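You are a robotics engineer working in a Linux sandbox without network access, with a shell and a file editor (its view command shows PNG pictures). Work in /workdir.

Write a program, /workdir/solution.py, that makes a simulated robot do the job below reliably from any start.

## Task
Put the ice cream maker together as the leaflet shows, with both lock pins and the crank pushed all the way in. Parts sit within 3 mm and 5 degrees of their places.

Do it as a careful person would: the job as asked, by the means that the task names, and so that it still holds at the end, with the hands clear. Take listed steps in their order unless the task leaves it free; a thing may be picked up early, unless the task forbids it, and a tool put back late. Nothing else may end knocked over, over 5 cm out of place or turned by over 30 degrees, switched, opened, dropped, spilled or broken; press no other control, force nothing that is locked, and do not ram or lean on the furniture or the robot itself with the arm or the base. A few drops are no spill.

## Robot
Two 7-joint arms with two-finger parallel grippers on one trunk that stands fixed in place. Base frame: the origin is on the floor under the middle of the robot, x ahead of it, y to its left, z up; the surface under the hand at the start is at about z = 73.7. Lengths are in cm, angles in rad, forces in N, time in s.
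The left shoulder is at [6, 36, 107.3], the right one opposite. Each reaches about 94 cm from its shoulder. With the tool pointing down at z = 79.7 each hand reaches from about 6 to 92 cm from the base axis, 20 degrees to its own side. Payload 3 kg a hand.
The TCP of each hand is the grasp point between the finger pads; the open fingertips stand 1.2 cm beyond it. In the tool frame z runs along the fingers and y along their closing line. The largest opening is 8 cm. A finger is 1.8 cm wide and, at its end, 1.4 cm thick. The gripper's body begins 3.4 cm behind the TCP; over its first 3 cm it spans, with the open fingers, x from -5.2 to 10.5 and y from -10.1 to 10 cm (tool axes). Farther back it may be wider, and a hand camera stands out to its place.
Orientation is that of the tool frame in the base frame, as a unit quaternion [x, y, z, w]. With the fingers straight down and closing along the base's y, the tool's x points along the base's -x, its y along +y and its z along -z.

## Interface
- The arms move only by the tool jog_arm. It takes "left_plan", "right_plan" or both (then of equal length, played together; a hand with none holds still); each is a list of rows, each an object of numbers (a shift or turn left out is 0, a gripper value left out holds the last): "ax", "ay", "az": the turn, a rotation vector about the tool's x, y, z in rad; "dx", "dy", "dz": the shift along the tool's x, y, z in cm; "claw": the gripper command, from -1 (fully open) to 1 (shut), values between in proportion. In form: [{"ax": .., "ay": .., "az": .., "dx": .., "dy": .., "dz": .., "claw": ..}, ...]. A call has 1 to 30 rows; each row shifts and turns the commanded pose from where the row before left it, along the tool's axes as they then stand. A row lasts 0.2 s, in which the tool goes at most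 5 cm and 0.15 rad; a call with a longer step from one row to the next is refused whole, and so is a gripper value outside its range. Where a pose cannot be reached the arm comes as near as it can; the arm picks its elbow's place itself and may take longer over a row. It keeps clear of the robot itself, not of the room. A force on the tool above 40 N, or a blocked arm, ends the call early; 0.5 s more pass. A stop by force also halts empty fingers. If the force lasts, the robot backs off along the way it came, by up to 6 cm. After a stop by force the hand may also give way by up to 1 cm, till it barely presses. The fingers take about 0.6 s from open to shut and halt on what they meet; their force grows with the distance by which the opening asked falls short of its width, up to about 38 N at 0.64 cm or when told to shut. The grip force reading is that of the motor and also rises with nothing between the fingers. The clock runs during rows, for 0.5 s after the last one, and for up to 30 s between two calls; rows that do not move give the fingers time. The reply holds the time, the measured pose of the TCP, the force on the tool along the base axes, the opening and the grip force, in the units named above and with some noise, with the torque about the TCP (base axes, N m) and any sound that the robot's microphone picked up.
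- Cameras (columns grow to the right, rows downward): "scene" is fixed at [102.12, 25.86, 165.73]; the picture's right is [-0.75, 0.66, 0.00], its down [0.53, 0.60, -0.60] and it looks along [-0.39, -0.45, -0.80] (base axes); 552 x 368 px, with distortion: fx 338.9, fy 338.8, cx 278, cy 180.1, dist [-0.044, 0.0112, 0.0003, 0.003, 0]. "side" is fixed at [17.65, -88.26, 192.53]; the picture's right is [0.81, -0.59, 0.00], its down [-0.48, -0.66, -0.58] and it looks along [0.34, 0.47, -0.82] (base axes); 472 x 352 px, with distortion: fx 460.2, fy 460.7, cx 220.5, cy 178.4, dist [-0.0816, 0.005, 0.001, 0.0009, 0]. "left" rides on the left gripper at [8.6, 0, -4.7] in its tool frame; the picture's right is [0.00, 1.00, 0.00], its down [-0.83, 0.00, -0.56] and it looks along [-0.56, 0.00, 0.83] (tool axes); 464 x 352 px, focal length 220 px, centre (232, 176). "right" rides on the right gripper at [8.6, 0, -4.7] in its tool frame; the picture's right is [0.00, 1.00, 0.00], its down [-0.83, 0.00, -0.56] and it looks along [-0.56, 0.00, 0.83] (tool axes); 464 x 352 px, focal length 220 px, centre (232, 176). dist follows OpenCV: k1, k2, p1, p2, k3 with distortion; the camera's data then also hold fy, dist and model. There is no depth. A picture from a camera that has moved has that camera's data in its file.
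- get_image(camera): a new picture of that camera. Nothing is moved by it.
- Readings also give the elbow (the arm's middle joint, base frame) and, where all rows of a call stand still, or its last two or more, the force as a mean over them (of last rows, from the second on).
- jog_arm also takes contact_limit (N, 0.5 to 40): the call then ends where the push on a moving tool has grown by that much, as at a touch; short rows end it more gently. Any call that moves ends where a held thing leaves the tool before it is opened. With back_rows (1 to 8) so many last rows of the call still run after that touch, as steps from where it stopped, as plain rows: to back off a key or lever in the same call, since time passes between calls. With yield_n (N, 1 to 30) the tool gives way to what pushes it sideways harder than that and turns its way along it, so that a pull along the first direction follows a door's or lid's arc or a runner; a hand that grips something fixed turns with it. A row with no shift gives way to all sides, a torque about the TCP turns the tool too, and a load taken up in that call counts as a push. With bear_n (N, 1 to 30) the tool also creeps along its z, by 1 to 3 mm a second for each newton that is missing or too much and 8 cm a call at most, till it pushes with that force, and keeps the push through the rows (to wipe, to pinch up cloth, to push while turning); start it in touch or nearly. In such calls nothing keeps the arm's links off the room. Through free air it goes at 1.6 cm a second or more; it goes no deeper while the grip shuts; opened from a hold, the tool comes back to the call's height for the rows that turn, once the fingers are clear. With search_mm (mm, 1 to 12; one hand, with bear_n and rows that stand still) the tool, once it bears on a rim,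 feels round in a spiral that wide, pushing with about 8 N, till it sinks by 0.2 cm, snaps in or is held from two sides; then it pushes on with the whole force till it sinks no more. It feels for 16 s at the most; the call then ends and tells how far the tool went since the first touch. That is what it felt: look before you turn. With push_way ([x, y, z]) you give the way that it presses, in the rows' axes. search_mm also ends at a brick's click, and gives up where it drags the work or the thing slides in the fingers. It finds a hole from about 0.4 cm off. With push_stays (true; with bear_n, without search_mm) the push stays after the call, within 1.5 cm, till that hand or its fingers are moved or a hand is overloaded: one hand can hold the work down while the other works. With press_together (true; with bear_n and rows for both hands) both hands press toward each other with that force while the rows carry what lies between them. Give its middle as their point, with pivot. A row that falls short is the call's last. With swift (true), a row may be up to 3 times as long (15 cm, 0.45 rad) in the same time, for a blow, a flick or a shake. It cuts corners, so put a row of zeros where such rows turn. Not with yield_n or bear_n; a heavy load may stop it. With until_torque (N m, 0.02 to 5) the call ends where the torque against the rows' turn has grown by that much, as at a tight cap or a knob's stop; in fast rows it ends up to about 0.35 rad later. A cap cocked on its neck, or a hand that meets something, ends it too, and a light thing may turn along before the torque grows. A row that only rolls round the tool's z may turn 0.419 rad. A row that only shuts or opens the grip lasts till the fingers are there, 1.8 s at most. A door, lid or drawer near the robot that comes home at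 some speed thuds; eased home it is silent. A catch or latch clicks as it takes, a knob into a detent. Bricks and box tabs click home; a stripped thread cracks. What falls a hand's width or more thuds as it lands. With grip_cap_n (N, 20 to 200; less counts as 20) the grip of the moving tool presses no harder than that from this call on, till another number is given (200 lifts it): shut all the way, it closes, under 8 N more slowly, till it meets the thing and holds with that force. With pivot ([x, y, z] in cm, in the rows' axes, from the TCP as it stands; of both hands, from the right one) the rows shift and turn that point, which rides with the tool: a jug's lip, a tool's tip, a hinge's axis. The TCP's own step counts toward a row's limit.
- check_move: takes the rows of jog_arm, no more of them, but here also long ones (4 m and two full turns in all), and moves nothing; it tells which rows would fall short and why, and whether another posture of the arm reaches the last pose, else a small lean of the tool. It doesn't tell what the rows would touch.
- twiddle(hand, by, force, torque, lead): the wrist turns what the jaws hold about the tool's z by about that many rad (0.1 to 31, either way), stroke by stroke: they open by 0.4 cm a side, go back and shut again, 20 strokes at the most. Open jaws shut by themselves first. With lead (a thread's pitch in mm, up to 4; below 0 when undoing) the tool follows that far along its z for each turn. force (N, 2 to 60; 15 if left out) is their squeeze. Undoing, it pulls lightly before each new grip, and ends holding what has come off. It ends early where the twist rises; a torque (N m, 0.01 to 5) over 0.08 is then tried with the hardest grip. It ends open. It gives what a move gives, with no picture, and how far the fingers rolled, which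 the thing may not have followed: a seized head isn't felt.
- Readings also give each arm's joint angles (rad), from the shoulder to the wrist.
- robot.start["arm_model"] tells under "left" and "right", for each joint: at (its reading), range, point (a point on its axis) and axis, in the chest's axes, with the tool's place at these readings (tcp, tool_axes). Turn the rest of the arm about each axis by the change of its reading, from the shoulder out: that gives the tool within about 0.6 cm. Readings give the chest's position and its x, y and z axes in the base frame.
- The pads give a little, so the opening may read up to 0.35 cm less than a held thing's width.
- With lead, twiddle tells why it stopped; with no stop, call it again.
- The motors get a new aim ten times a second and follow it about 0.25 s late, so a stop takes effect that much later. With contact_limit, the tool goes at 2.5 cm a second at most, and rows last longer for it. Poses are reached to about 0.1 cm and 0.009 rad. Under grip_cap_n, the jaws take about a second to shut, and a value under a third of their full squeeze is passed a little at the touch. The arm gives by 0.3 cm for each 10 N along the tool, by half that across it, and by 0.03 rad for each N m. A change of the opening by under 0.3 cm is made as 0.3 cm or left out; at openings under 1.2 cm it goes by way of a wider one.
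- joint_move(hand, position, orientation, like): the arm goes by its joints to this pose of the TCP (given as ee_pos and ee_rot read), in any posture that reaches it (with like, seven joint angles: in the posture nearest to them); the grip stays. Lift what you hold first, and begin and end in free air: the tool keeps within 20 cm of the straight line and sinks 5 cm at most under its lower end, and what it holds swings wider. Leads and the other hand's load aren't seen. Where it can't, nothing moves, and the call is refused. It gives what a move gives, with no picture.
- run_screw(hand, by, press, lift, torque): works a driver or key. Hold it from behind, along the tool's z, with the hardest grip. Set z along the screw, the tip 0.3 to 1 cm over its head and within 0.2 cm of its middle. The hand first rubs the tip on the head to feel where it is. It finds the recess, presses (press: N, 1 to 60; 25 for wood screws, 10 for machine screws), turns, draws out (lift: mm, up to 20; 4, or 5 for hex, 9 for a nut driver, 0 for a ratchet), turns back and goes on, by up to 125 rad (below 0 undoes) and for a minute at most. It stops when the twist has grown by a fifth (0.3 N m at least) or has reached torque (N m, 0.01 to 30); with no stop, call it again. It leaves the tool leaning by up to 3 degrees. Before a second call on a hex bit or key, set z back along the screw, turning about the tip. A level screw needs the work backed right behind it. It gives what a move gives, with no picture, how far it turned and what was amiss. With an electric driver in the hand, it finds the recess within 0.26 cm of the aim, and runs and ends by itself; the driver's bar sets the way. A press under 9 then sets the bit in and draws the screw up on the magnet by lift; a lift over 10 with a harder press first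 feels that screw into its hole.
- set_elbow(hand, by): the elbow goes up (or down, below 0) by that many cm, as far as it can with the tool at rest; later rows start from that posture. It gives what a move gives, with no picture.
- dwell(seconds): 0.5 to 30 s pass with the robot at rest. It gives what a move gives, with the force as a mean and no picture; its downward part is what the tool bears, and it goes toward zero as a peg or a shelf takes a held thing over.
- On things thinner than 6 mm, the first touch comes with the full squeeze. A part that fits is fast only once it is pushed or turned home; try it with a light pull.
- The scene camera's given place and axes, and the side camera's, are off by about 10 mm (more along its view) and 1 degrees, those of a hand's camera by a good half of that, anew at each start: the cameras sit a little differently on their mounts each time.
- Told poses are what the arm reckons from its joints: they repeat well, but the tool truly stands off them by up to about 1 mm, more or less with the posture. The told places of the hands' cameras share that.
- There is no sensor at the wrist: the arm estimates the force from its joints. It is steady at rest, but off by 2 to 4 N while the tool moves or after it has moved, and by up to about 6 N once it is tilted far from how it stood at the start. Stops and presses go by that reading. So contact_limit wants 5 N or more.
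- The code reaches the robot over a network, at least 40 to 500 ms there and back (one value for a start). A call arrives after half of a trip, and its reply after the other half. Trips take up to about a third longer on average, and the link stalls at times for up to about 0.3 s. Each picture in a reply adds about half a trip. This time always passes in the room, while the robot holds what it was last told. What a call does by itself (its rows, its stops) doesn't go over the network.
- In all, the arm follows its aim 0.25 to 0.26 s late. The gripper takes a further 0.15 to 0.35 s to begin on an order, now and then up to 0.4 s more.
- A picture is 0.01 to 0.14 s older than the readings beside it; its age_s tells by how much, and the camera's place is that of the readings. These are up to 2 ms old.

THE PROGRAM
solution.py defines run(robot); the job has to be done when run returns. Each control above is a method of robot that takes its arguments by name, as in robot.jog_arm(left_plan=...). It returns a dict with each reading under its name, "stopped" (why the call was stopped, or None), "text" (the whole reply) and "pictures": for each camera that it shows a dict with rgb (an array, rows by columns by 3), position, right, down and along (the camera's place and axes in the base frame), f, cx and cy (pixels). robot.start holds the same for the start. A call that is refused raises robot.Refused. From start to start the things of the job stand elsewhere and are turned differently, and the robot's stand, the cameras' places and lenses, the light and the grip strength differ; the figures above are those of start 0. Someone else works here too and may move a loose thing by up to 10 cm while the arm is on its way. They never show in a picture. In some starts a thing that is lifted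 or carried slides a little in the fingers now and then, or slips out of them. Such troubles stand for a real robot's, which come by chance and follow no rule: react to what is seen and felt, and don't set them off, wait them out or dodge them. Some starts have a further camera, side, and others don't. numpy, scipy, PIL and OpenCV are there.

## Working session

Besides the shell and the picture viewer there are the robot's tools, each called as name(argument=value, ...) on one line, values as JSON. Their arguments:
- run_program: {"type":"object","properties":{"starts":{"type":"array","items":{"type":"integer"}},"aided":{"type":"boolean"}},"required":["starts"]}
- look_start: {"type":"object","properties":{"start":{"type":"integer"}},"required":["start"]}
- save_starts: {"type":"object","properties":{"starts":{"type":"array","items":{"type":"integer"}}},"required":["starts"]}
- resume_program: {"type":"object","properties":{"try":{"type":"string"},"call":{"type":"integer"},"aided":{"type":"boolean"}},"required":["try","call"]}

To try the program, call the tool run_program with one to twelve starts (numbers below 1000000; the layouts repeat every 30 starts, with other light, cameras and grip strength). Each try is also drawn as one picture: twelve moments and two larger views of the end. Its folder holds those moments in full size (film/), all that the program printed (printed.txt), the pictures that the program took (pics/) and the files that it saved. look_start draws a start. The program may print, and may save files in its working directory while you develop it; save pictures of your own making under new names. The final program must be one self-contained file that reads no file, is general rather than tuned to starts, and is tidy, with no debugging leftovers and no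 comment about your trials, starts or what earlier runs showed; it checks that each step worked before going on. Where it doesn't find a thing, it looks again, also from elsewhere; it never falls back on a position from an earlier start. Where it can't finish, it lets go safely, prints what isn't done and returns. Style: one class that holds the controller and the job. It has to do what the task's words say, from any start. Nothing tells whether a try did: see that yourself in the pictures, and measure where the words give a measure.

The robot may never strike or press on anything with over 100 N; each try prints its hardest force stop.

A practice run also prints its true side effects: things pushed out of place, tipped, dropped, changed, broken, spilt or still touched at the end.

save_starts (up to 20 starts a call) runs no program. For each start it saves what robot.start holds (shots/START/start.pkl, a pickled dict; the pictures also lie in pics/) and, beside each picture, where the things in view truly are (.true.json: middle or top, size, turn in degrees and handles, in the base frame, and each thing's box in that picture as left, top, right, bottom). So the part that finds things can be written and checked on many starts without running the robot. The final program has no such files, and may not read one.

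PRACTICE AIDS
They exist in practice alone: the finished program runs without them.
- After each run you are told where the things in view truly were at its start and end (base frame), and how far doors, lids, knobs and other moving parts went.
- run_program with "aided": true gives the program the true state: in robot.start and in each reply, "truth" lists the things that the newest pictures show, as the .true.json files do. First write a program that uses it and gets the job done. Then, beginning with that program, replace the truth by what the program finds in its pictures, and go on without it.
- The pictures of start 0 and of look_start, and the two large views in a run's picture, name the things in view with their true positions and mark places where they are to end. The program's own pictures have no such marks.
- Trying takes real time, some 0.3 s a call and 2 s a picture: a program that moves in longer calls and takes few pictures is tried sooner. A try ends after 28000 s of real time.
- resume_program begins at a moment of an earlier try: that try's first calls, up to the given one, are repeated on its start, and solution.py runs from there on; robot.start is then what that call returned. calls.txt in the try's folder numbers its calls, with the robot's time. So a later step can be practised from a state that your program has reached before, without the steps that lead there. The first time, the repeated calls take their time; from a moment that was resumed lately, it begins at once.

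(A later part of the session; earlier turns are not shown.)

```bash
cd /workdir && cat dev/ba.py dev/geo.py dev/mont.py dev/base1.py dev/exp1.py dev/exp2.py
```

```text
import sys,glob,pickle; sys.path.insert(0,'/workdir/dev')
from cam import *
from scipy.optimize import least_squares
from scipy.spatial.transform import Rotation as Rot
def Rof(c): return Rot.from_matrix(np.stack([c['right'],c['down'],c['along']],1)).as_matrix()
def matches(cs):
    sift=cv2.SIFT_create(contrastThreshold=0.01,enable_precise_upscale=True)
    F=[]
    for c in cs:
        g=cv2.cvtColor(c['rgb'],cv2.COLOR_RGB2GRAY); m=np.full(g.shape,255,np.uint8); m[245:,:175]=0;m[245:,295:]=0
        k,d=sift.detectAndCompute(g,m); F.append((np.array([p.pt for p in k]),np.sqrt(d/d.sum(1,keepdims=True)),np.array([p.size for p in k])))
    M=[];bf=cv2.BFMatcher()
    for i in range(len(cs)):
        for j in range(i):
            if np.linalg.norm(cs[i]['position']-cs[j]['position'])<2: continue
            for a,b in bf.knnMatch(F[i][1],F[j][1],k=2):
                if a.distance<0.7*b.distance and F[i][2][a.queryIdx]<8: M.append([i,j,*F[i][0][a.queryIdx],*F[j][0][a.trainIdx]])
    return np.array(M)
def solve(cs,M,intr=False):
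    R=np.array([Rof(c) for c in cs]);P=np.array([c['position'] for c in cs])
    def res(x,M):
        Rc=R@Rot.from_rotvec(x[:3]).as_matrix();Pc=P+R@x[3:6]
        f,cx,cy,k=(x[6:10] if intr else np.zeros(4))+[220.4,231.5,175.5,0]
        i,j=M[:,0].astype(int),M[:,1].astype(int)
        def ry(i,uv):
            n=(uv-[cx,cy])/f; n=n*(1+k*(n**2).sum(1,keepdims=True))
            return np.einsum('nij,nj->ni',Rc[i],np.c_[n,np.ones(len(n))])
        a,b=ry(i,M[:,2:4]),ry(j,M[:,4:6]);t=Pc[j]-Pc[i]
        la=np.einsum('nji,nj->ni',Rc[i],np.cross(t,b));lb=np.einsum('nji,nj->ni',Rc[j],np.cross(t,a))
        return f*(a*np.cross(t,b)).sum(1)/np.sqrt((la[:,:2]**2).sum(1)+(lb[:,:2]**2).sum(1))
    x=np.zeros(10 if intr else 6)
    for th,sc in((20,3),(5,1),(2,0.4)):
        m=M[np.abs(res(x,M))<th]; r=least_squares(res,x,args=(m,),loss='cauchy',f_scale=sc,x_scale='jac');x=r.x
    e=res(x,m); sd=np.sqrt(np.diag(np.linalg.inv(r.jac.T@r.jac)))*np.median(np.abs(e))*1.5
    print(len(M),len(m),'med',np.median(np.abs(e)).round(3),'rot deg',np.degrees(x[:3]).round(3),'t',x[3:].round(3),'sd',np.degrees(sd[:3]).round(3),sd[3:].round(3))
    return x
def apply(c,x):
    R=Rof(c); c=dict(c); c['position']=c['position']+R@x[3:6]; R=R@Rot.from_rotvec(x[:3]).as_matrix()
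    c['right'],c['down'],c['along']=R.T; c['cx']-=0.5; c['cy']-=0.5
    return c
if __name__=='__main__':
    run,h=sys.argv[1:3]
    cs=[load(f) for f in sorted(glob.glob(f'runs/{run}/pics/*{h}.png'))]
    M=matches(cs); solve(cs,M,True); x=solve(cs,M); np.save(f'tmp/cal_{run}_{h}.npy',x)
import sys,glob; sys.path.insert(0,'/workdir/dev')
import numpy as np,cv2,json
from scipy.spatial import ConvexHull
from scipy.spatial.transform import Rotation as Rot
from scipy.optimize import least_squares
from cam import load,proj,tri,onz,ray
from ba import apply
def getpics(run,h):
    x=np.load(f'/workdir/tmp/cal_{run}_{h}.npy')
    return {int(f.split('/')[-1].split('_')[0]):apply(load(f),x) for f in sorted(glob.glob(f'/workdir/runs/{run}/pics/*{h}.png'))}
def T(x,y,z,yaw,rx=0):
    M=np.eye(4);M[:3,:3]=Rot.from_euler('xz',[rx,yaw],degrees=True).as_matrix();M[:3,3]=x,y,z;return M
def ap(M,P): return np.array(P)@M[:3,:3].T+M[:3,3]
def ortho(c,M,o,u,v,ur,vr,s=60,gain=1.0):
    """resample on plane through o spanned by u,v (part frame), grid lines each cm"""
    U,V=np.meshgrid(np.arange(ur[0],ur[1],1/s),np.arange(vr[1],vr[0],-1/s))
    P=ap(M,np.array(o)+U[...,None]*np.array(u)+V[...,None]*np.array(v))-c['position']
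    z=P@c['along'];x=P@c['right']/z*c['f']+c['cx'];y=P@c['down']/z*c['f']+c['cy']
    im=cv2.remap(np.ascontiguousarray(c['rgb'][:,:,::-1]),x.astype('f4'),y.astype('f4'),cv2.INTER_CUBIC)
    im=(255*(im/255)**(1/gain)).astype('u1')
    ov=im.copy()
    for k in range(int(np.ceil(ur[0])),int(np.floor(ur[1]))+1):
        X=int(round((k-ur[0])*s));cv2.line(ov,(X,0),(X,9999),(255,255,0),1)
    for k in range(int(np.ceil(vr[0])),int(np.floor(vr[1]))+1):
        Y=int(round((vr[1]-k)*s));cv2.line(ov,(0,Y),(9999,Y),(255,255,0),1)
    im=cv2.addWeighted(im,0.7,ov,0.3,0)
    for k in range(int(np.ceil(ur[0])),int(np.floor(ur[1]))+1): cv2.putText(im,str(k),(int((k-ur[0])*s)+2,12),0,0.4,(255,255,255),1)
    for k in range(int(np.ceil(vr[0])),int(np.floor(vr[1]))+1): cv2.putText(im,str(k),(2,int((vr[1]-k)*s)-2),0,0.4,(255,255,255),1)
    return im
def sheet(rows,out):
    R=[]
    for r in rows:
        H=max(i.shape[0] for i in r);R.append(np.hstack([cv2.copyMakeBorder(i,0,H-i.shape[0]+3,0,3,0) for i in r]))
    W=max(i.shape[1] for i in R);cv2.imwrite(out,np.vstack([cv2.copyMakeBorder(i,0,0,0,W-i.shape[1],0) for i in R]))
X,Y,Z=np.eye(3)
import sys,cv2,numpy as np,os
# usage: mont.py out cols scale files...
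out,cols,sc=sys.argv[1],int(sys.argv[2]),float(sys.argv[3])
ims=[]
for f in sys.argv[4:]:
    crop=None
    if ':' in f: f,crop=f.split(':'); crop=list(map(int,crop.split(',')))
    i=cv2.imread(f)
    if crop: i=i[crop[1]:crop[3],crop[0]:crop[2]]
    i=cv2.resize(i,None,fx=sc,fy=sc,interpolation=cv2.INTER_CUBIC if sc>1 else cv2.INTER_AREA)
    cv2.putText(i,os.path.basename(f)[:-4],(3,14),0,0.45,(0,255,255),1)
    ims.append(i)
H=max(i.shape[0] for i in ims);W=max(i.shape[1] for i in ims)
ims=[cv2.copyMakeBorder(i,0,H-i.shape[0],0,W-i.shape[1],0) for i in ims]
while len(ims)%cols: ims.append(ims[0]*0)
cv2.imwrite(out,np.vstack([np.hstack(ims[r*cols:r*cols+cols]) for r in range(len(ims)//cols)]))
import numpy as np
from scipy.spatial.transform import Rotation as Rot
np.set_printoptions(suppress=True,precision=3,linewidth=200)
CAMP=np.array([8.6,0,-4.7])
CAMR=Rot.from_matrix(np.array([[0,1,0],[-0.827,0,-0.562],[-0.562,0,0.827]]).T).as_matrix()
def unit(v):
    v=np.array(v,float); return v/np.linalg.norm(v)
def TR(x=0,y=0,z=0):
    M=np.eye(4);M[:3,3]=x,y,z;return M
def RV(v):
    M=np.eye(4);M[:3,:3]=Rot.from_rotvec(v).as_matrix();return M
RX=lambda a:RV([np.radians(a),0,0]);RY=lambda a:RV([0,np.radians(a),0]);RZ=lambda a:RV([0,0,np.radians(a)])
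DOWN=RY(180);inv=np.linalg.inv
def rv(M): return Rot.from_matrix(M[:3,:3]).as_rotvec()
def claw(w): return float(np.clip(1-w/4,-1,1))
class C:
    def __init__(s,robot):
        s.r=robot; s.o=robot.start; s.cmd={h:s.pose(h) for h in('left','right')}; s.tr=robot.start.get('truth')
    def pose(s,h):
        M=TR(*s.o[h+'_ee_pos']);M[:3,:3]=Rot.from_quat(s.o[h+'_ee_rot']).as_matrix();return M
    def rows(s,h,path,step,astep=0.13):
        rows=[];A=s.cmd[h]
        for B in path:
            v=rv(inv(A)@B);d=B[:3,3]-A[:3,3]
            n=int(max(1,np.ceil(np.linalg.norm(d)/step),np.ceil(np.linalg.norm(v)/astep)))
            for i in range(n):
                e=(A@RV(v*i/n))[:3,:3].T@d/n
                rows.append(dict(zip(('dx','dy','dz','ax','ay','az'),map(float,[*e,*(v/n)]))))
            A=B
        return rows
    def rep(s,h,tag):
        M=s.pose(h);T=s.cmd[h]; s.tr=s.o.get('truth',s.tr)
        extra=[l for l in s.o['text'].split('\n') if not l.startswith(('left_','right_','clock','chest','left joints allow','right joints allow'))]
        print(tag,h[0],'t',s.o['clock'],M[:3,3].round(2),'err',(M[:3,3]-T[:3,3]).round(2),rv(inv(T)@M).round(3),'F',s.o[h+'_wrist_force'],'w',s.o[h+'_grip_width'],s.o[h+'_grip_force'],[e[:75] for e in extra] or '')
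    def move(s,h,*path,w=None,step=4.0,astep=0.13,still=0,tag='move',**kw):
        rows=s.rows(h,path,step,astep)+[{'dx':0.0} for _ in range(still)]
        if w is not None: rows[0]['claw']=claw(w)
        s.cmd[h]=path[-1]
        for i in range(0,len(rows),30):
            s.o=s.r.jog_arm(**{h+'_plan':rows[i:i+30]},**kw)
            if s.o['stopped']: break
        s.rep(h,tag)
        if s.o['stopped'] or 'out of reach' in s.o['text'] or 'bear_n' in kw or 'yield_n' in kw: s.cmd[h]=s.pose(h)
    def rel(s,h,x=0,y=0,z=0,**kw): s.move(h,TR(x,y,z)@s.cmd[h],**kw)
    def grip(s,h,w,**kw):
        s.o=s.r.jog_arm(**{h+'_plan':[{'claw':claw(w)}]},**kw); s.rep(h,'grip')
    def dwell(s,h,t=0.5):
        s.o=s.r.dwell(seconds=t); s.rep(h,'dwell')
    def pic(s,*cams):
        for c in cams:
            o=s.r.get_image(camera=c); s.tr=o.get('truth')
    def show(s,*names):
        for t in s.tr:
            if 'leaflet' not in t['name'] and any(n in t['name'] for n in names): print('   TRUE',t['name'],t['centre'],t['yaw'],t['tilt'],t['foot_top_z'])
    def T(s,n,k=0):
        t=[t for t in s.tr if t['name']==n][k]
        return TR(*t['centre'][:2],t['foot_top_z'][0])@RZ(t['yaw'])
def at(M): return TR(*M[:3,3])
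import numpy as np
from scipy.spatial.transform import Rotation as Rot
np.set_printoptions(suppress=True,precision=3,linewidth=200)
CAMP=np.array([8.6,0,-4.7])
CAMR=Rot.from_matrix(np.array([[0,1,0],[-0.827,0,-0.562],[-0.562,0,0.827]]).T).as_matrix()
def unit(v):
    v=np.array(v,float); return v/np.linalg.norm(v)
def TR(x=0,y=0,z=0):
    M=np.eye(4);M[:3,3]=x,y,z;return M
def RV(v):
    M=np.eye(4);M[:3,:3]=Rot.from_rotvec(v).as_matrix();return M
RX=lambda a:RV([np.radians(a),0,0]);RY=lambda a:RV([0,np.radians(a),0]);RZ=lambda a:RV([0,0,np.radians(a)])
DOWN=RY(180);inv=np.linalg.inv
def rv(M): return Rot.from_matrix(M[:3,:3]).as_rotvec()
def claw(w): return float(np.clip(1-w/4,-1,1))
class C:
    def __init__(s,robot):
        s.r=robot; s.o=robot.start; s.cmd={h:s.pose(h) for h in('left','right')}; s.tr=robot.start.get('truth')
    def pose(s,h):
        M=TR(*s.o[h+'_ee_pos']);M[:3,:3]=Rot.from_quat(s.o[h+'_ee_rot']).as_matrix();return M
    def rows(s,h,path,step,astep=0.13):
        rows=[];A=s.cmd[h]
        for B in path:
            v=rv(inv(A)@B);d=B[:3,3]-A[:3,3]
            n=int(max(1,np.ceil(np.linalg.norm(d)/step),np.ceil(np.linalg.norm(v)/astep)))
            for i in range(n):
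                e=(A@RV(v*i/n))[:3,:3].T@d/n
                rows.append(dict(zip(('dx','dy','dz','ax','ay','az'),map(float,[*e,*(v/n)]))))
            A=B
        return rows
    def rep(s,h,tag):
        M=s.pose(h);T=s.cmd[h]; s.tr=s.o.get('truth',s.tr)
        extra=[l for l in s.o['text'].split('\n') if not l.startswith(('left_','right_','clock','chest','left joints allow','right joints allow'))]
        print(tag,h[0],'t',s.o['clock'],M[:3,3].round(2),'err',(M[:3,3]-T[:3,3]).round(2),rv(inv(T)@M).round(3),'F',s.o[h+'_wrist_force'],'w',s.o[h+'_grip_width'],s.o[h+'_grip_force'],extra or '')
    def move(s,h,*path,w=None,step=4.0,astep=0.13,still=0,tag='move',**kw):
        rows=s.rows(h,path,step,astep)+[{'dx':0.0} for _ in range(still)]
        if w is not None: rows[0]['claw']=claw(w)
        s.cmd[h]=path[-1]
        for i in range(0,len(rows),30):
            s.o=s.r.jog_arm(**{h+'_plan':rows[i:i+30]},**kw)
            if s.o['stopped']: break
        s.rep(h,tag)
        if s.o['stopped'] or 'out of reach' in s.o['text'] or 'bear_n' in kw or 'yield_n' in kw: s.cmd[h]=s.pose(h)
    def rel(s,h,x=0,y=0,z=0,**kw): s.move(h,TR(x,y,z)@s.cmd[h],**kw)
    def grip(s,h,w,**kw):
        s.o=s.r.jog_arm(**{h+'_plan':[{'claw':claw(w)}]},**kw); s.rep(h,'grip')
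    def dwell(s,h,t=0.5):
        s.o=s.r.dwell(seconds=t); s.rep(h,'dwell')
    def pic(s,*cams):
        for c in cams:
            o=s.r.get_image(camera=c); s.tr=o.get('truth')
    def show(s,*names):
        for t in s.tr:
            if any(n in t['name'] for n in names): print('   TRUE',t['name'],t['centre'],t['yaw'],t['tilt'],t['foot_top_z'])
    def T(s,n,k=0):
        t=[t for t in s.tr if t['name']==n][k]
        return TR(*t['centre'][:2],t['foot_top_z'][0])@RZ(t['yaw'])
def at(M): return TR(*M[:3,3])
def run(robot):
    c=C(robot);L='left'
    tub=c.T('ice cream tub'); can=at(c.T('cream can')); da=c.T('dasher'); co=at(c.T('can cover')); ge=at(c.T('drive gear'))
    yaw=np.degrees(np.arctan2(tub[1,0],tub[0,0])); turn=(-90-yaw+180)%360-180
    a=150-turn/2
    G=RZ(a)@TR(7.25,0,11.6)@RZ(-90)@DOWN
    c.move(L,TR(z=12)@at(tub)@G,w=4)
    for i in range(4): c.dwell(L)
    c.move(L,at(tub)@G,step=2); c.grip(L,0); c.show('tub')
    c.rel(L,z=1.0,step=0.5,still=3); c.show('tub'); c.pic('scene'); c.rel(L,z=-1.0,step=0.5,still=3); c.show('tub')
    c.move(L,*[TR(-10*k,0,0)@at(tub)@RZ(turn*k)@G for k in np.linspace(0,1,20)],step=1); c.show('tub')
    c.grip(L,4); c.rel(L,z=14); c.show('tub'); tub=at(c.T('ice cream tub'))
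    G=TR(0,3.85,9.8)@DOWN
    c.move(L,TR(z=15)@can@G); c.move(L,can@G,step=2); c.grip(L,0); c.show('cream can'); c.rel(L,z=17,still=3); c.pic(L); c.show('cream can')
    c.move(L,TR(z=17)@tub@G); c.pic(L);c.show('cream'); c.move(L,TR(z=5)@tub@G,step=2); c.move(L,TR(z=0)@tub@G,step=0.3,contact_limit=8); c.pic(L);c.show('cream')
    c.grip(L,2); c.rel(L,z=15); c.pic(L); c.show('cream')
    G=TR(0,0,13.0)@DOWN
    c.move(L,TR(z=12)@at(da)@G,w=4); c.move(L,at(da)@G,step=2); c.grip(L,0); c.show('dasher'); c.rel(L,z=17,still=3); c.pic(L); c.show('dasher')
    c.move(L,TR(z=17)@tub@G); c.pic(L);c.show('dasher'); c.move(L,TR(z=11)@tub@G,step=2); c.move(L,TR(z=0)@tub@G,step=0.4,contact_limit=8); c.pic(L);c.show('cream','dasher')
    c.grip(L,3); c.rel(L,z=12); c.pic(L); c.show('cream','dasher')
    G=TR(0,0,2.3)@DOWN
    c.move(L,TR(z=22)@co@G,w=5); c.move(L,co@G,step=2); c.grip(L,0); c.show('cover'); c.rel(L,z=20,still=3); c.pic(L); c.show('cover')
    c.move(L,TR(z=20)@tub@G); c.pic(L);c.show('cover'); c.move(L,TR(z=16.5)@tub@G,step=2); c.move(L,TR(z=9)@tub@G,step=0.3,contact_limit=8); c.pic(L);c.show('cream','dasher','cover')
    c.grip(L,4); c.rel(L,z=12); c.pic(L); c.show('cream','dasher','cover')
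    G=TR(0,0,1.35)@DOWN
    c.move(L,TR(z=24)@ge@G,w=7); c.move(L,TR(z=24)@ge@RZ(60)@G); c.move(L,ge@RZ(60)@G,step=2); c.grip(L,0); c.show('drive'); c.rel(L,z=20,still=3); c.pic(L); c.show('drive')
    c.move(L,TR(z=20)@tub@G); c.pic(L);c.show('drive'); c.move(L,TR(z=16.5)@tub@G,step=2); c.move(L,TR(z=12)@tub@G,step=0.3,contact_limit=8); c.pic(L);c.show('cream','dasher','cover','drive')
    c.grip(L,6); c.rel(L,z=12); c.pic(L); c.show('cream','dasher','cover','drive')
    c.move(L,TR(55,35,105)@DOWN); c.pic('scene','side')
import numpy as np
from scipy.spatial.transform import Rotation as Rot
np.set_printoptions(suppress=True,precision=3,linewidth=200)
CAMP=np.array([8.6,0,-4.7])
CAMR=Rot.from_matrix(np.array([[0,1,0],[-0.827,0,-0.562],[-0.562,0,0.827]]).T).as_matrix()
def unit(v):
    v=np.array(v,float); return v/np.linalg.norm(v)
def TR(x=0,y=0,z=0):
    M=np.eye(4);M[:3,3]=x,y,z;return M
def RV(v):
    M=np.eye(4);M[:3,:3]=Rot.from_rotvec(v).as_matrix();return M
RX=lambda a:RV([np.radians(a),0,0]);RY=lambda a:RV([0,np.radians(a),0]);RZ=lambda a:RV([0,0,np.radians(a)])
DOWN=RY(180);inv=np.linalg.inv
def rv(M): return Rot.from_matrix(M[:3,:3]).as_rotvec()
def claw(w): return float(np.clip(1-w/4,-1,1))
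class C:
    def __init__(s,robot):
        s.r=robot; s.o=robot.start; s.cmd={h:s.pose(h) for h in('left','right')}; s.tr=robot.start.get('truth')
    def pose(s,h):
        M=TR(*s.o[h+'_ee_pos']);M[:3,:3]=Rot.from_quat(s.o[h+'_ee_rot']).as_matrix();return M
    def rows(s,h,path,step,astep=0.13):
        rows=[];A=s.cmd[h]
        for B in path:
            v=rv(inv(A)@B);d=B[:3,3]-A[:3,3]
            n=int(max(1,np.ceil(np.linalg.norm(d)/step),np.ceil(np.linalg.norm(v)/astep)))
            for i in range(n):
                e=(A@RV(v*i/n))[:3,:3].T@d/n
                rows.append(dict(zip(('dx','dy','dz','ax','ay','az'),map(float,[*e,*(v/n)]))))
            A=B
        return rows
    def rep(s,h,tag):
        M=s.pose(h);T=s.cmd[h]; s.tr=s.o.get('truth',s.tr)
        extra=[l for l in s.o['text'].split('\n') if not l.startswith(('left_','right_','clock','chest','left joints allow','right joints allow'))]
        print(tag,h[0],'t',s.o['clock'],M[:3,3].round(2),'err',(M[:3,3]-T[:3,3]).round(2),rv(inv(T)@M).round(3),'F',s.o[h+'_wrist_force'],'w',s.o[h+'_grip_width'],s.o[h+'_grip_force'],[e[:75] for e in extra] or '')
    def move(s,h,*path,w=None,step=4.0,astep=0.13,still=0,tag='move',**kw):
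        rows=s.rows(h,path,step,astep)+[{'dx':0.0} for _ in range(still)]
        if w is not None: rows[0]['claw']=claw(w)
        s.cmd[h]=path[-1]
        for i in range(0,len(rows),30):
            s.o=s.r.jog_arm(**{h+'_plan':rows[i:i+30]},**kw)
            if s.o['stopped']: break
        s.rep(h,tag)
        if s.o['stopped'] or 'out of reach' in s.o['text'] or 'bear_n' in kw or 'yield_n' in kw: s.cmd[h]=s.pose(h)
    def rel(s,h,x=0,y=0,z=0,**kw): s.move(h,TR(x,y,z)@s.cmd[h],**kw)
    def grip(s,h,w,**kw):
        s.o=s.r.jog_arm(**{h+'_plan':[{'claw':claw(w)}]},**kw); s.rep(h,'grip')
    def dwell(s,h,t=0.5):
        s.o=s.r.dwell(seconds=t); s.rep(h,'dwell')
    def pic(s,*cams):
        for c in cams:
            o=s.r.get_image(camera=c); s.tr=o.get('truth')
    def show(s,*names):
        for t in s.tr:
            if 'leaflet' not in t['name'] and any(n in t['name'] for n in names): print('   TRUE',t['name'],t['centre'],t['yaw'],t['tilt'],t['foot_top_z'])
    def T(s,n,k=0):
        t=[t for t in s.tr if t['name']==n][k]
        return TR(*t['centre'][:2],t['foot_top_z'][0])@RZ(t['yaw'])
def at(M): return TR(*M[:3,3])
def run(robot):
    c=C(robot);L='left';R='right'
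    c.dwell(L); c.pic('scene'); 
    tub=c.T('ice cream tub'); ge=at(c.T('drive gear')); fr=c.T('gear frame'); pins=[c.T('lock pin',k)@TR(0,-0.8,0.8) for k in (0,1)]
    tub[:2,3]=[65.95,3.6]
    G=TR(0,0,1.35)@DOWN
    c.move(L,TR(z=24)@ge@G,w=7); c.move(L,ge@G,step=2); c.grip(L,0); c.show('drive'); c.rel(L,z=20,still=3); c.pic(L); c.show('drive')
    t2=TR(66,3.5,74.8)
    c.move(L,TR(z=20)@t2@G); c.pic(L); c.move(L,TR(z=16.5)@t2@G,step=2); c.pic(L); c.move(L,TR(z=12)@t2@G,step=0.3,contact_limit=8); c.show('drive')
    c.grip(L,6); c.rel(L,z=8); c.pic(L); c.show('drive')
    c.move(L,TR(55,35,105)@DOWN)
    G=TR(0,0,4.0)@RZ(180)@DOWN
    c.move(R,TR(z=15)@fr@G,w=7); c.move(R,TR(z=0.3)@fr@G,step=2); c.grip(R,0); c.pic(R); c.show('frame'); c.rel(R,z=20,still=3); c.pic(R); c.show('frame')
    c.move(R,TR(z=20)@tub@G); c.pic(R); c.move(R,TR(z=16)@tub@G,step=2); c.pic(R); c.show('frame','tub'); c.move(R,TR(z=12)@tub@G,step=0.3,contact_limit=10); c.show('frame','tub')
    c.grip(R,6); c.rel(R,z=10); c.pic(R); c.show('frame','tub')
    G=TR(0,-1.05,0.5)@RZ(90)@DOWN
    c.move(R,TR(z=25)@pins[0]@G,w=3.5); c.move(R,pins[0]@G,step=2); c.grip(R,0); c.pic(R); c.show('pin'); c.rel(R,z=15,still=3); c.pic(R); c.show('pin')
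    S=tub@TR(8.1,-1.75,13.9)
    c.move(R,S@TR(0,-6,2)@G); c.move(R,S@TR(0,-4,0)@G,step=1,still=2); c.pic(R); c.show('pin','tub')
```

View /workdir/start0/pics/000_scene.png

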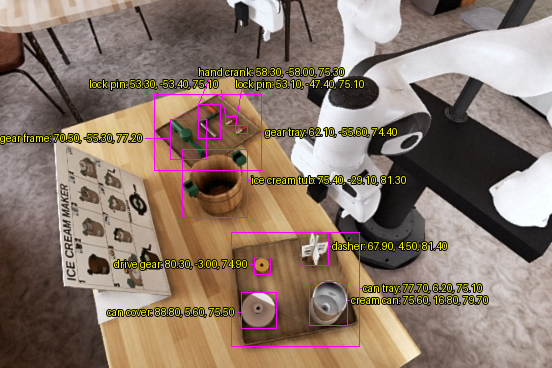

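```bash
cd /workdir && ls runs/006_start0/pics | head -80 | tr '\n' ' '; echo; ls runs/006_start23/pics | tr '\n' ' '; echo; ls runs/007_start29/pics runs/008_start29/pics runs/009_start29/pics runs/010_start29/pics | tr '\n' ' '; python3 dev/mont.py tmp/a.png 4 1.0 $(ls runs/006_start0/pics/*right.png | awk 'NR%2==1')
```

```text
000_left.json 000_left.png 000_right.json 000_right.png 000_scene.json 000_scene.png 000_side.json 000_side.png 003_right.json 003_right.png 006_right.json 006_right.png 008_right.json 008_right.png 011_right.json 011_right.png 013_right.json 013_right.png 016_right.json 016_right.png 020_right.json 020_right.png 022_right.json 022_right.png 025_right.json 025_right.png 027_right.json 027_right.png 030_right.json 030_right.png 032_right.json 032_right.png 036_right.json 036_right.png 039_right.json 039_right.png 041_right.json 041_right.png 044_right.json 044_right.png 046_right.json 046_right.png 049_right.json 049_right.png 051_right.json 051_right.png 054_right.json 054_right.png 058_right.json 058_right.png 060_right.json 060_right.png 064_right.json 064_right.png 067_right.json 067_right.png 069_right.json 069_right.png 072_right.json 072_right.png 074_right.json 074_right.png 076_right.json 076_right.png 079_right.json 079_right.png 081_right.json 081_right.png 084_right.json 084_right.png 
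000_left.json 000_left.png 000_right.json 000_right.png 000_scene.json 000_scene.png 000_side.json 000_side.png 004_left.json 004_left.png 007_left.json 007_left.png 009_left.json 009_left.png 012_left.json 012_left.png 014_left.json 014_left.png 019_left.json 019_left.png 021_left.json 021_left.png 024_left.json 024_left.png 026_left.json 026_left.png 029_left.json 029_left.png 036_left.json 036_left.png 039_left.json 039_left.png 049_left.json 049_left.png 051_left.json 051_left.png 
runs/007_start29/pics: 000_left.json 000_left.png 000_right.json 000_right.png 000_scene.json 000_scene.png 000_side.json 000_side.png 011_scene.json 011_scene.png 024_left.json 024_left.png 026_left.json 026_left.png 030_left.json 030_left.png 034_left.json 034_left.png 040_left.json 040_left.png 042_left.json 042_left.png 047_left.json 047_left.png 050_left.json 050_left.png 057_left.json 057_left.png 059_left.json 059_left.png 063_left.json 063_left.png 067_left.json 067_left.png 075_left.json 075_left.png 077_left.json 077_left.png 081_left.json 081_left.png 084_left.json 084_left.png 087_scene.json 087_scene.png 088_side.json 088_side.png  runs/008_start29/pics: 089_scene.json 089_scene.png 095_left.json 095_left.png 097_left.json 097_left.png 100_left.json 100_left.png 104_left.json 104_left.png 111_right.json 111_right.png 113_right.json 113_right.png 115_right.json 115_right.png 117_right.json 117_right.png 122_right.json 122_right.png 127_right.json 127_right.png 129_right.json 129_right.png 132_right.json 132_right.png  runs/009_start29/pics: 134_right.json 134_right.png 136_scene.json 136_scene.png 140_right.json 140_right.png 146_right.json 146_right.png 151_right.json 151_right.png 154_right.json 154_right.png 155_scene.json 155_scene.png  runs/010_start29/pics: 157_scene.json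 157_scene.png 159_scene.json 159_scene.png 162_left.json 162_left.png 164_left.json 164_left.png 170_right.json 170_right.png 172_right.json 172_right.png 176_right.json 176_right.png 179_left.json 179_left.png 194_right.json 194_right.png 195_left.json 195_left.png 201_right.json 201_right.png 202_scene.json 202_scene.png 
```

View /workdir/tmp/a.png

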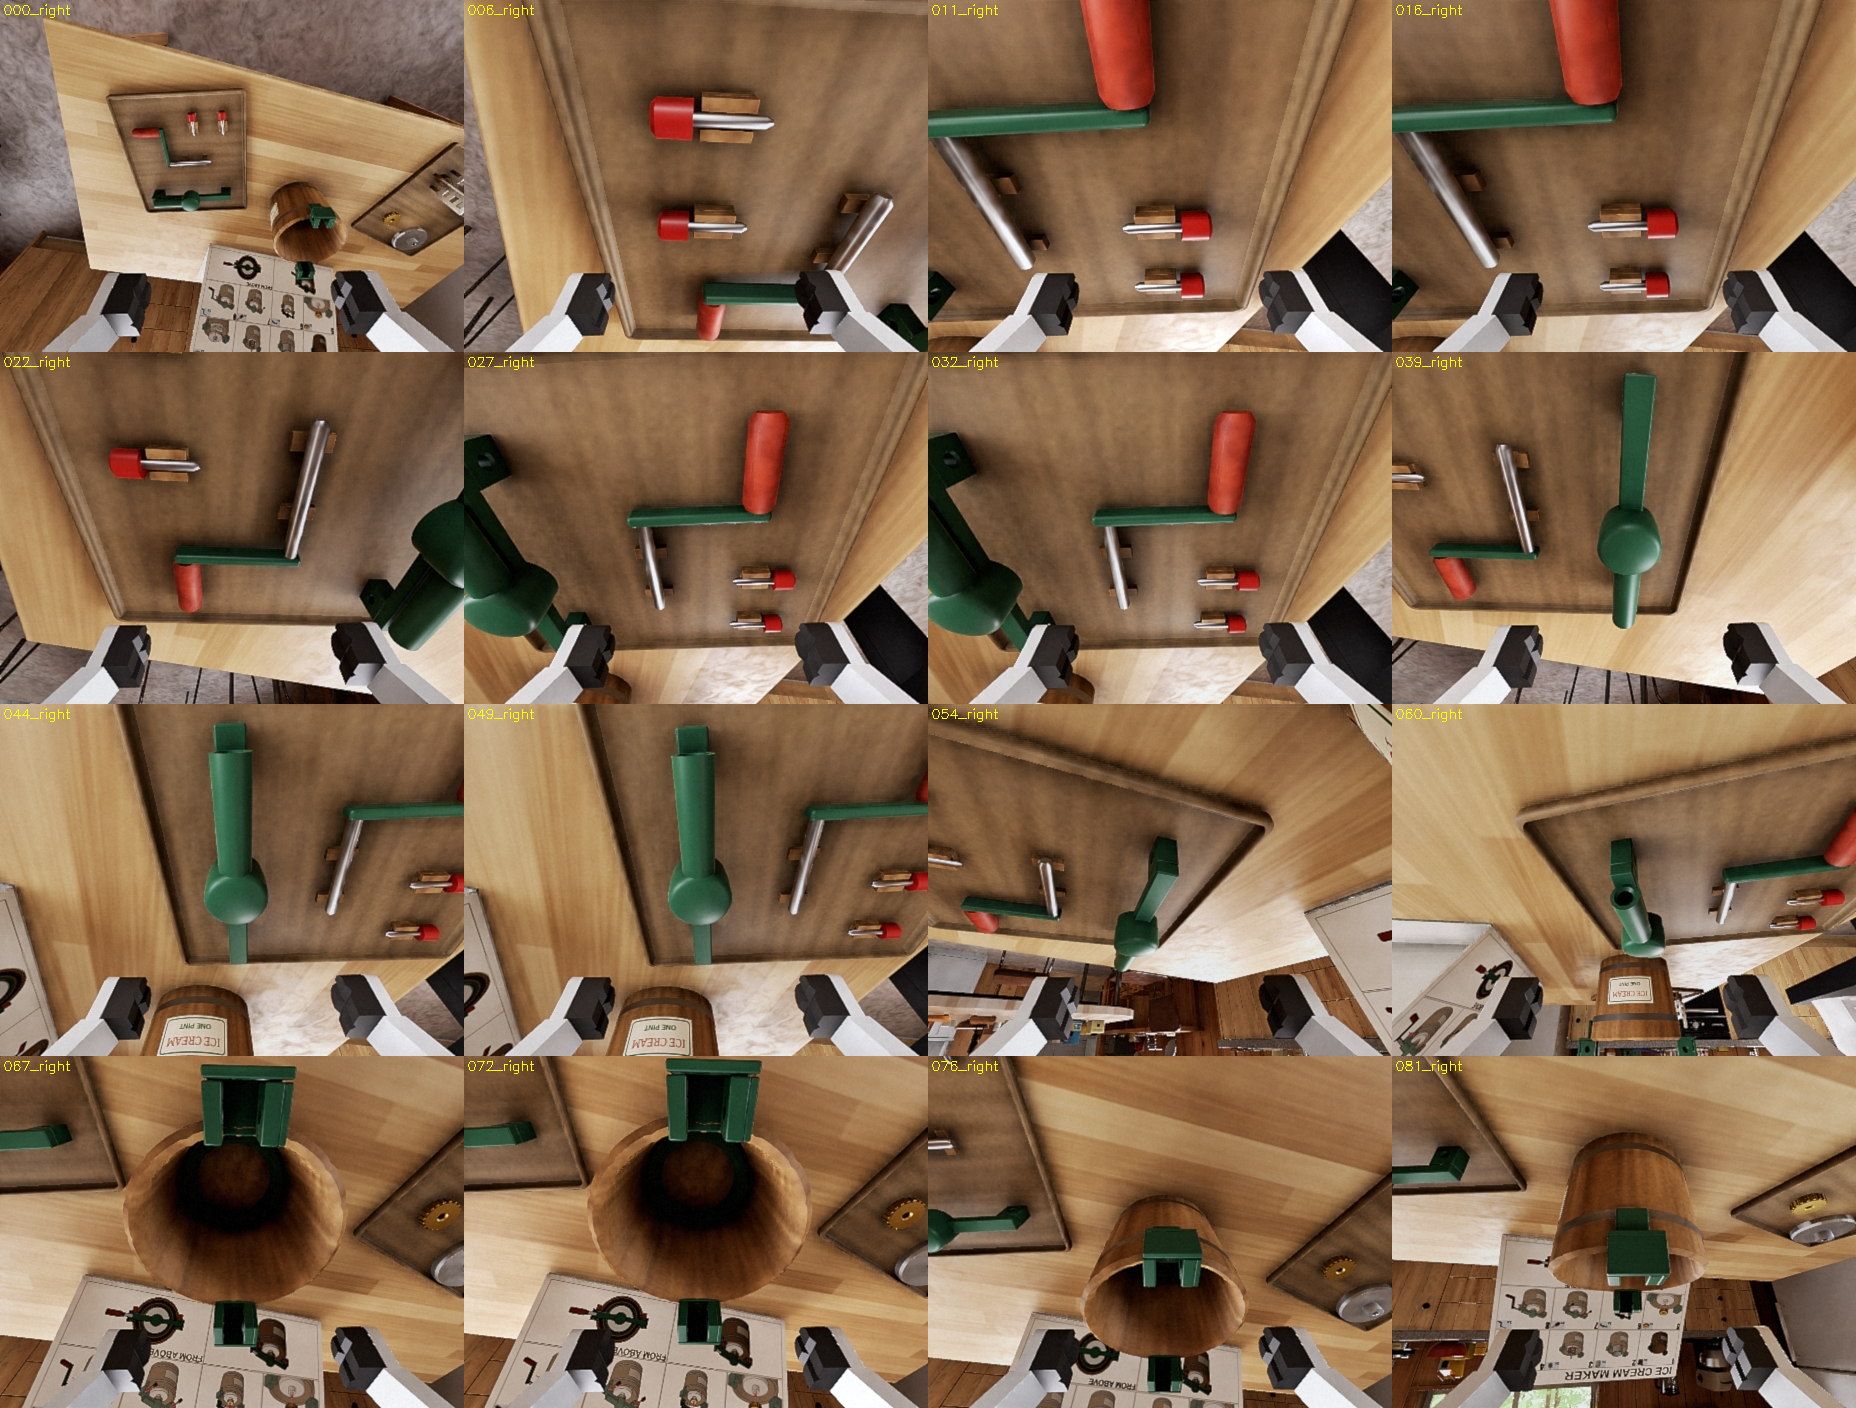

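```bash
cd /workdir && python3 dev/mont.py tmp/a.png 4 1.0 runs/007_start29/pics/{024,026,034,040,042,050,057,059,067}_left.png runs/008_start29/pics/{097,104}_left.png runs/008_start29/pics/{115,122,132}_right.png runs/010_start29/pics/{194,201}_right.png; python3 dev/mont.py tmp/b.png 5 0.72 $(for i in $(seq 0 29); do echo shots/$i/pics/000_scene.png; done)
```

```text
(no output)
```

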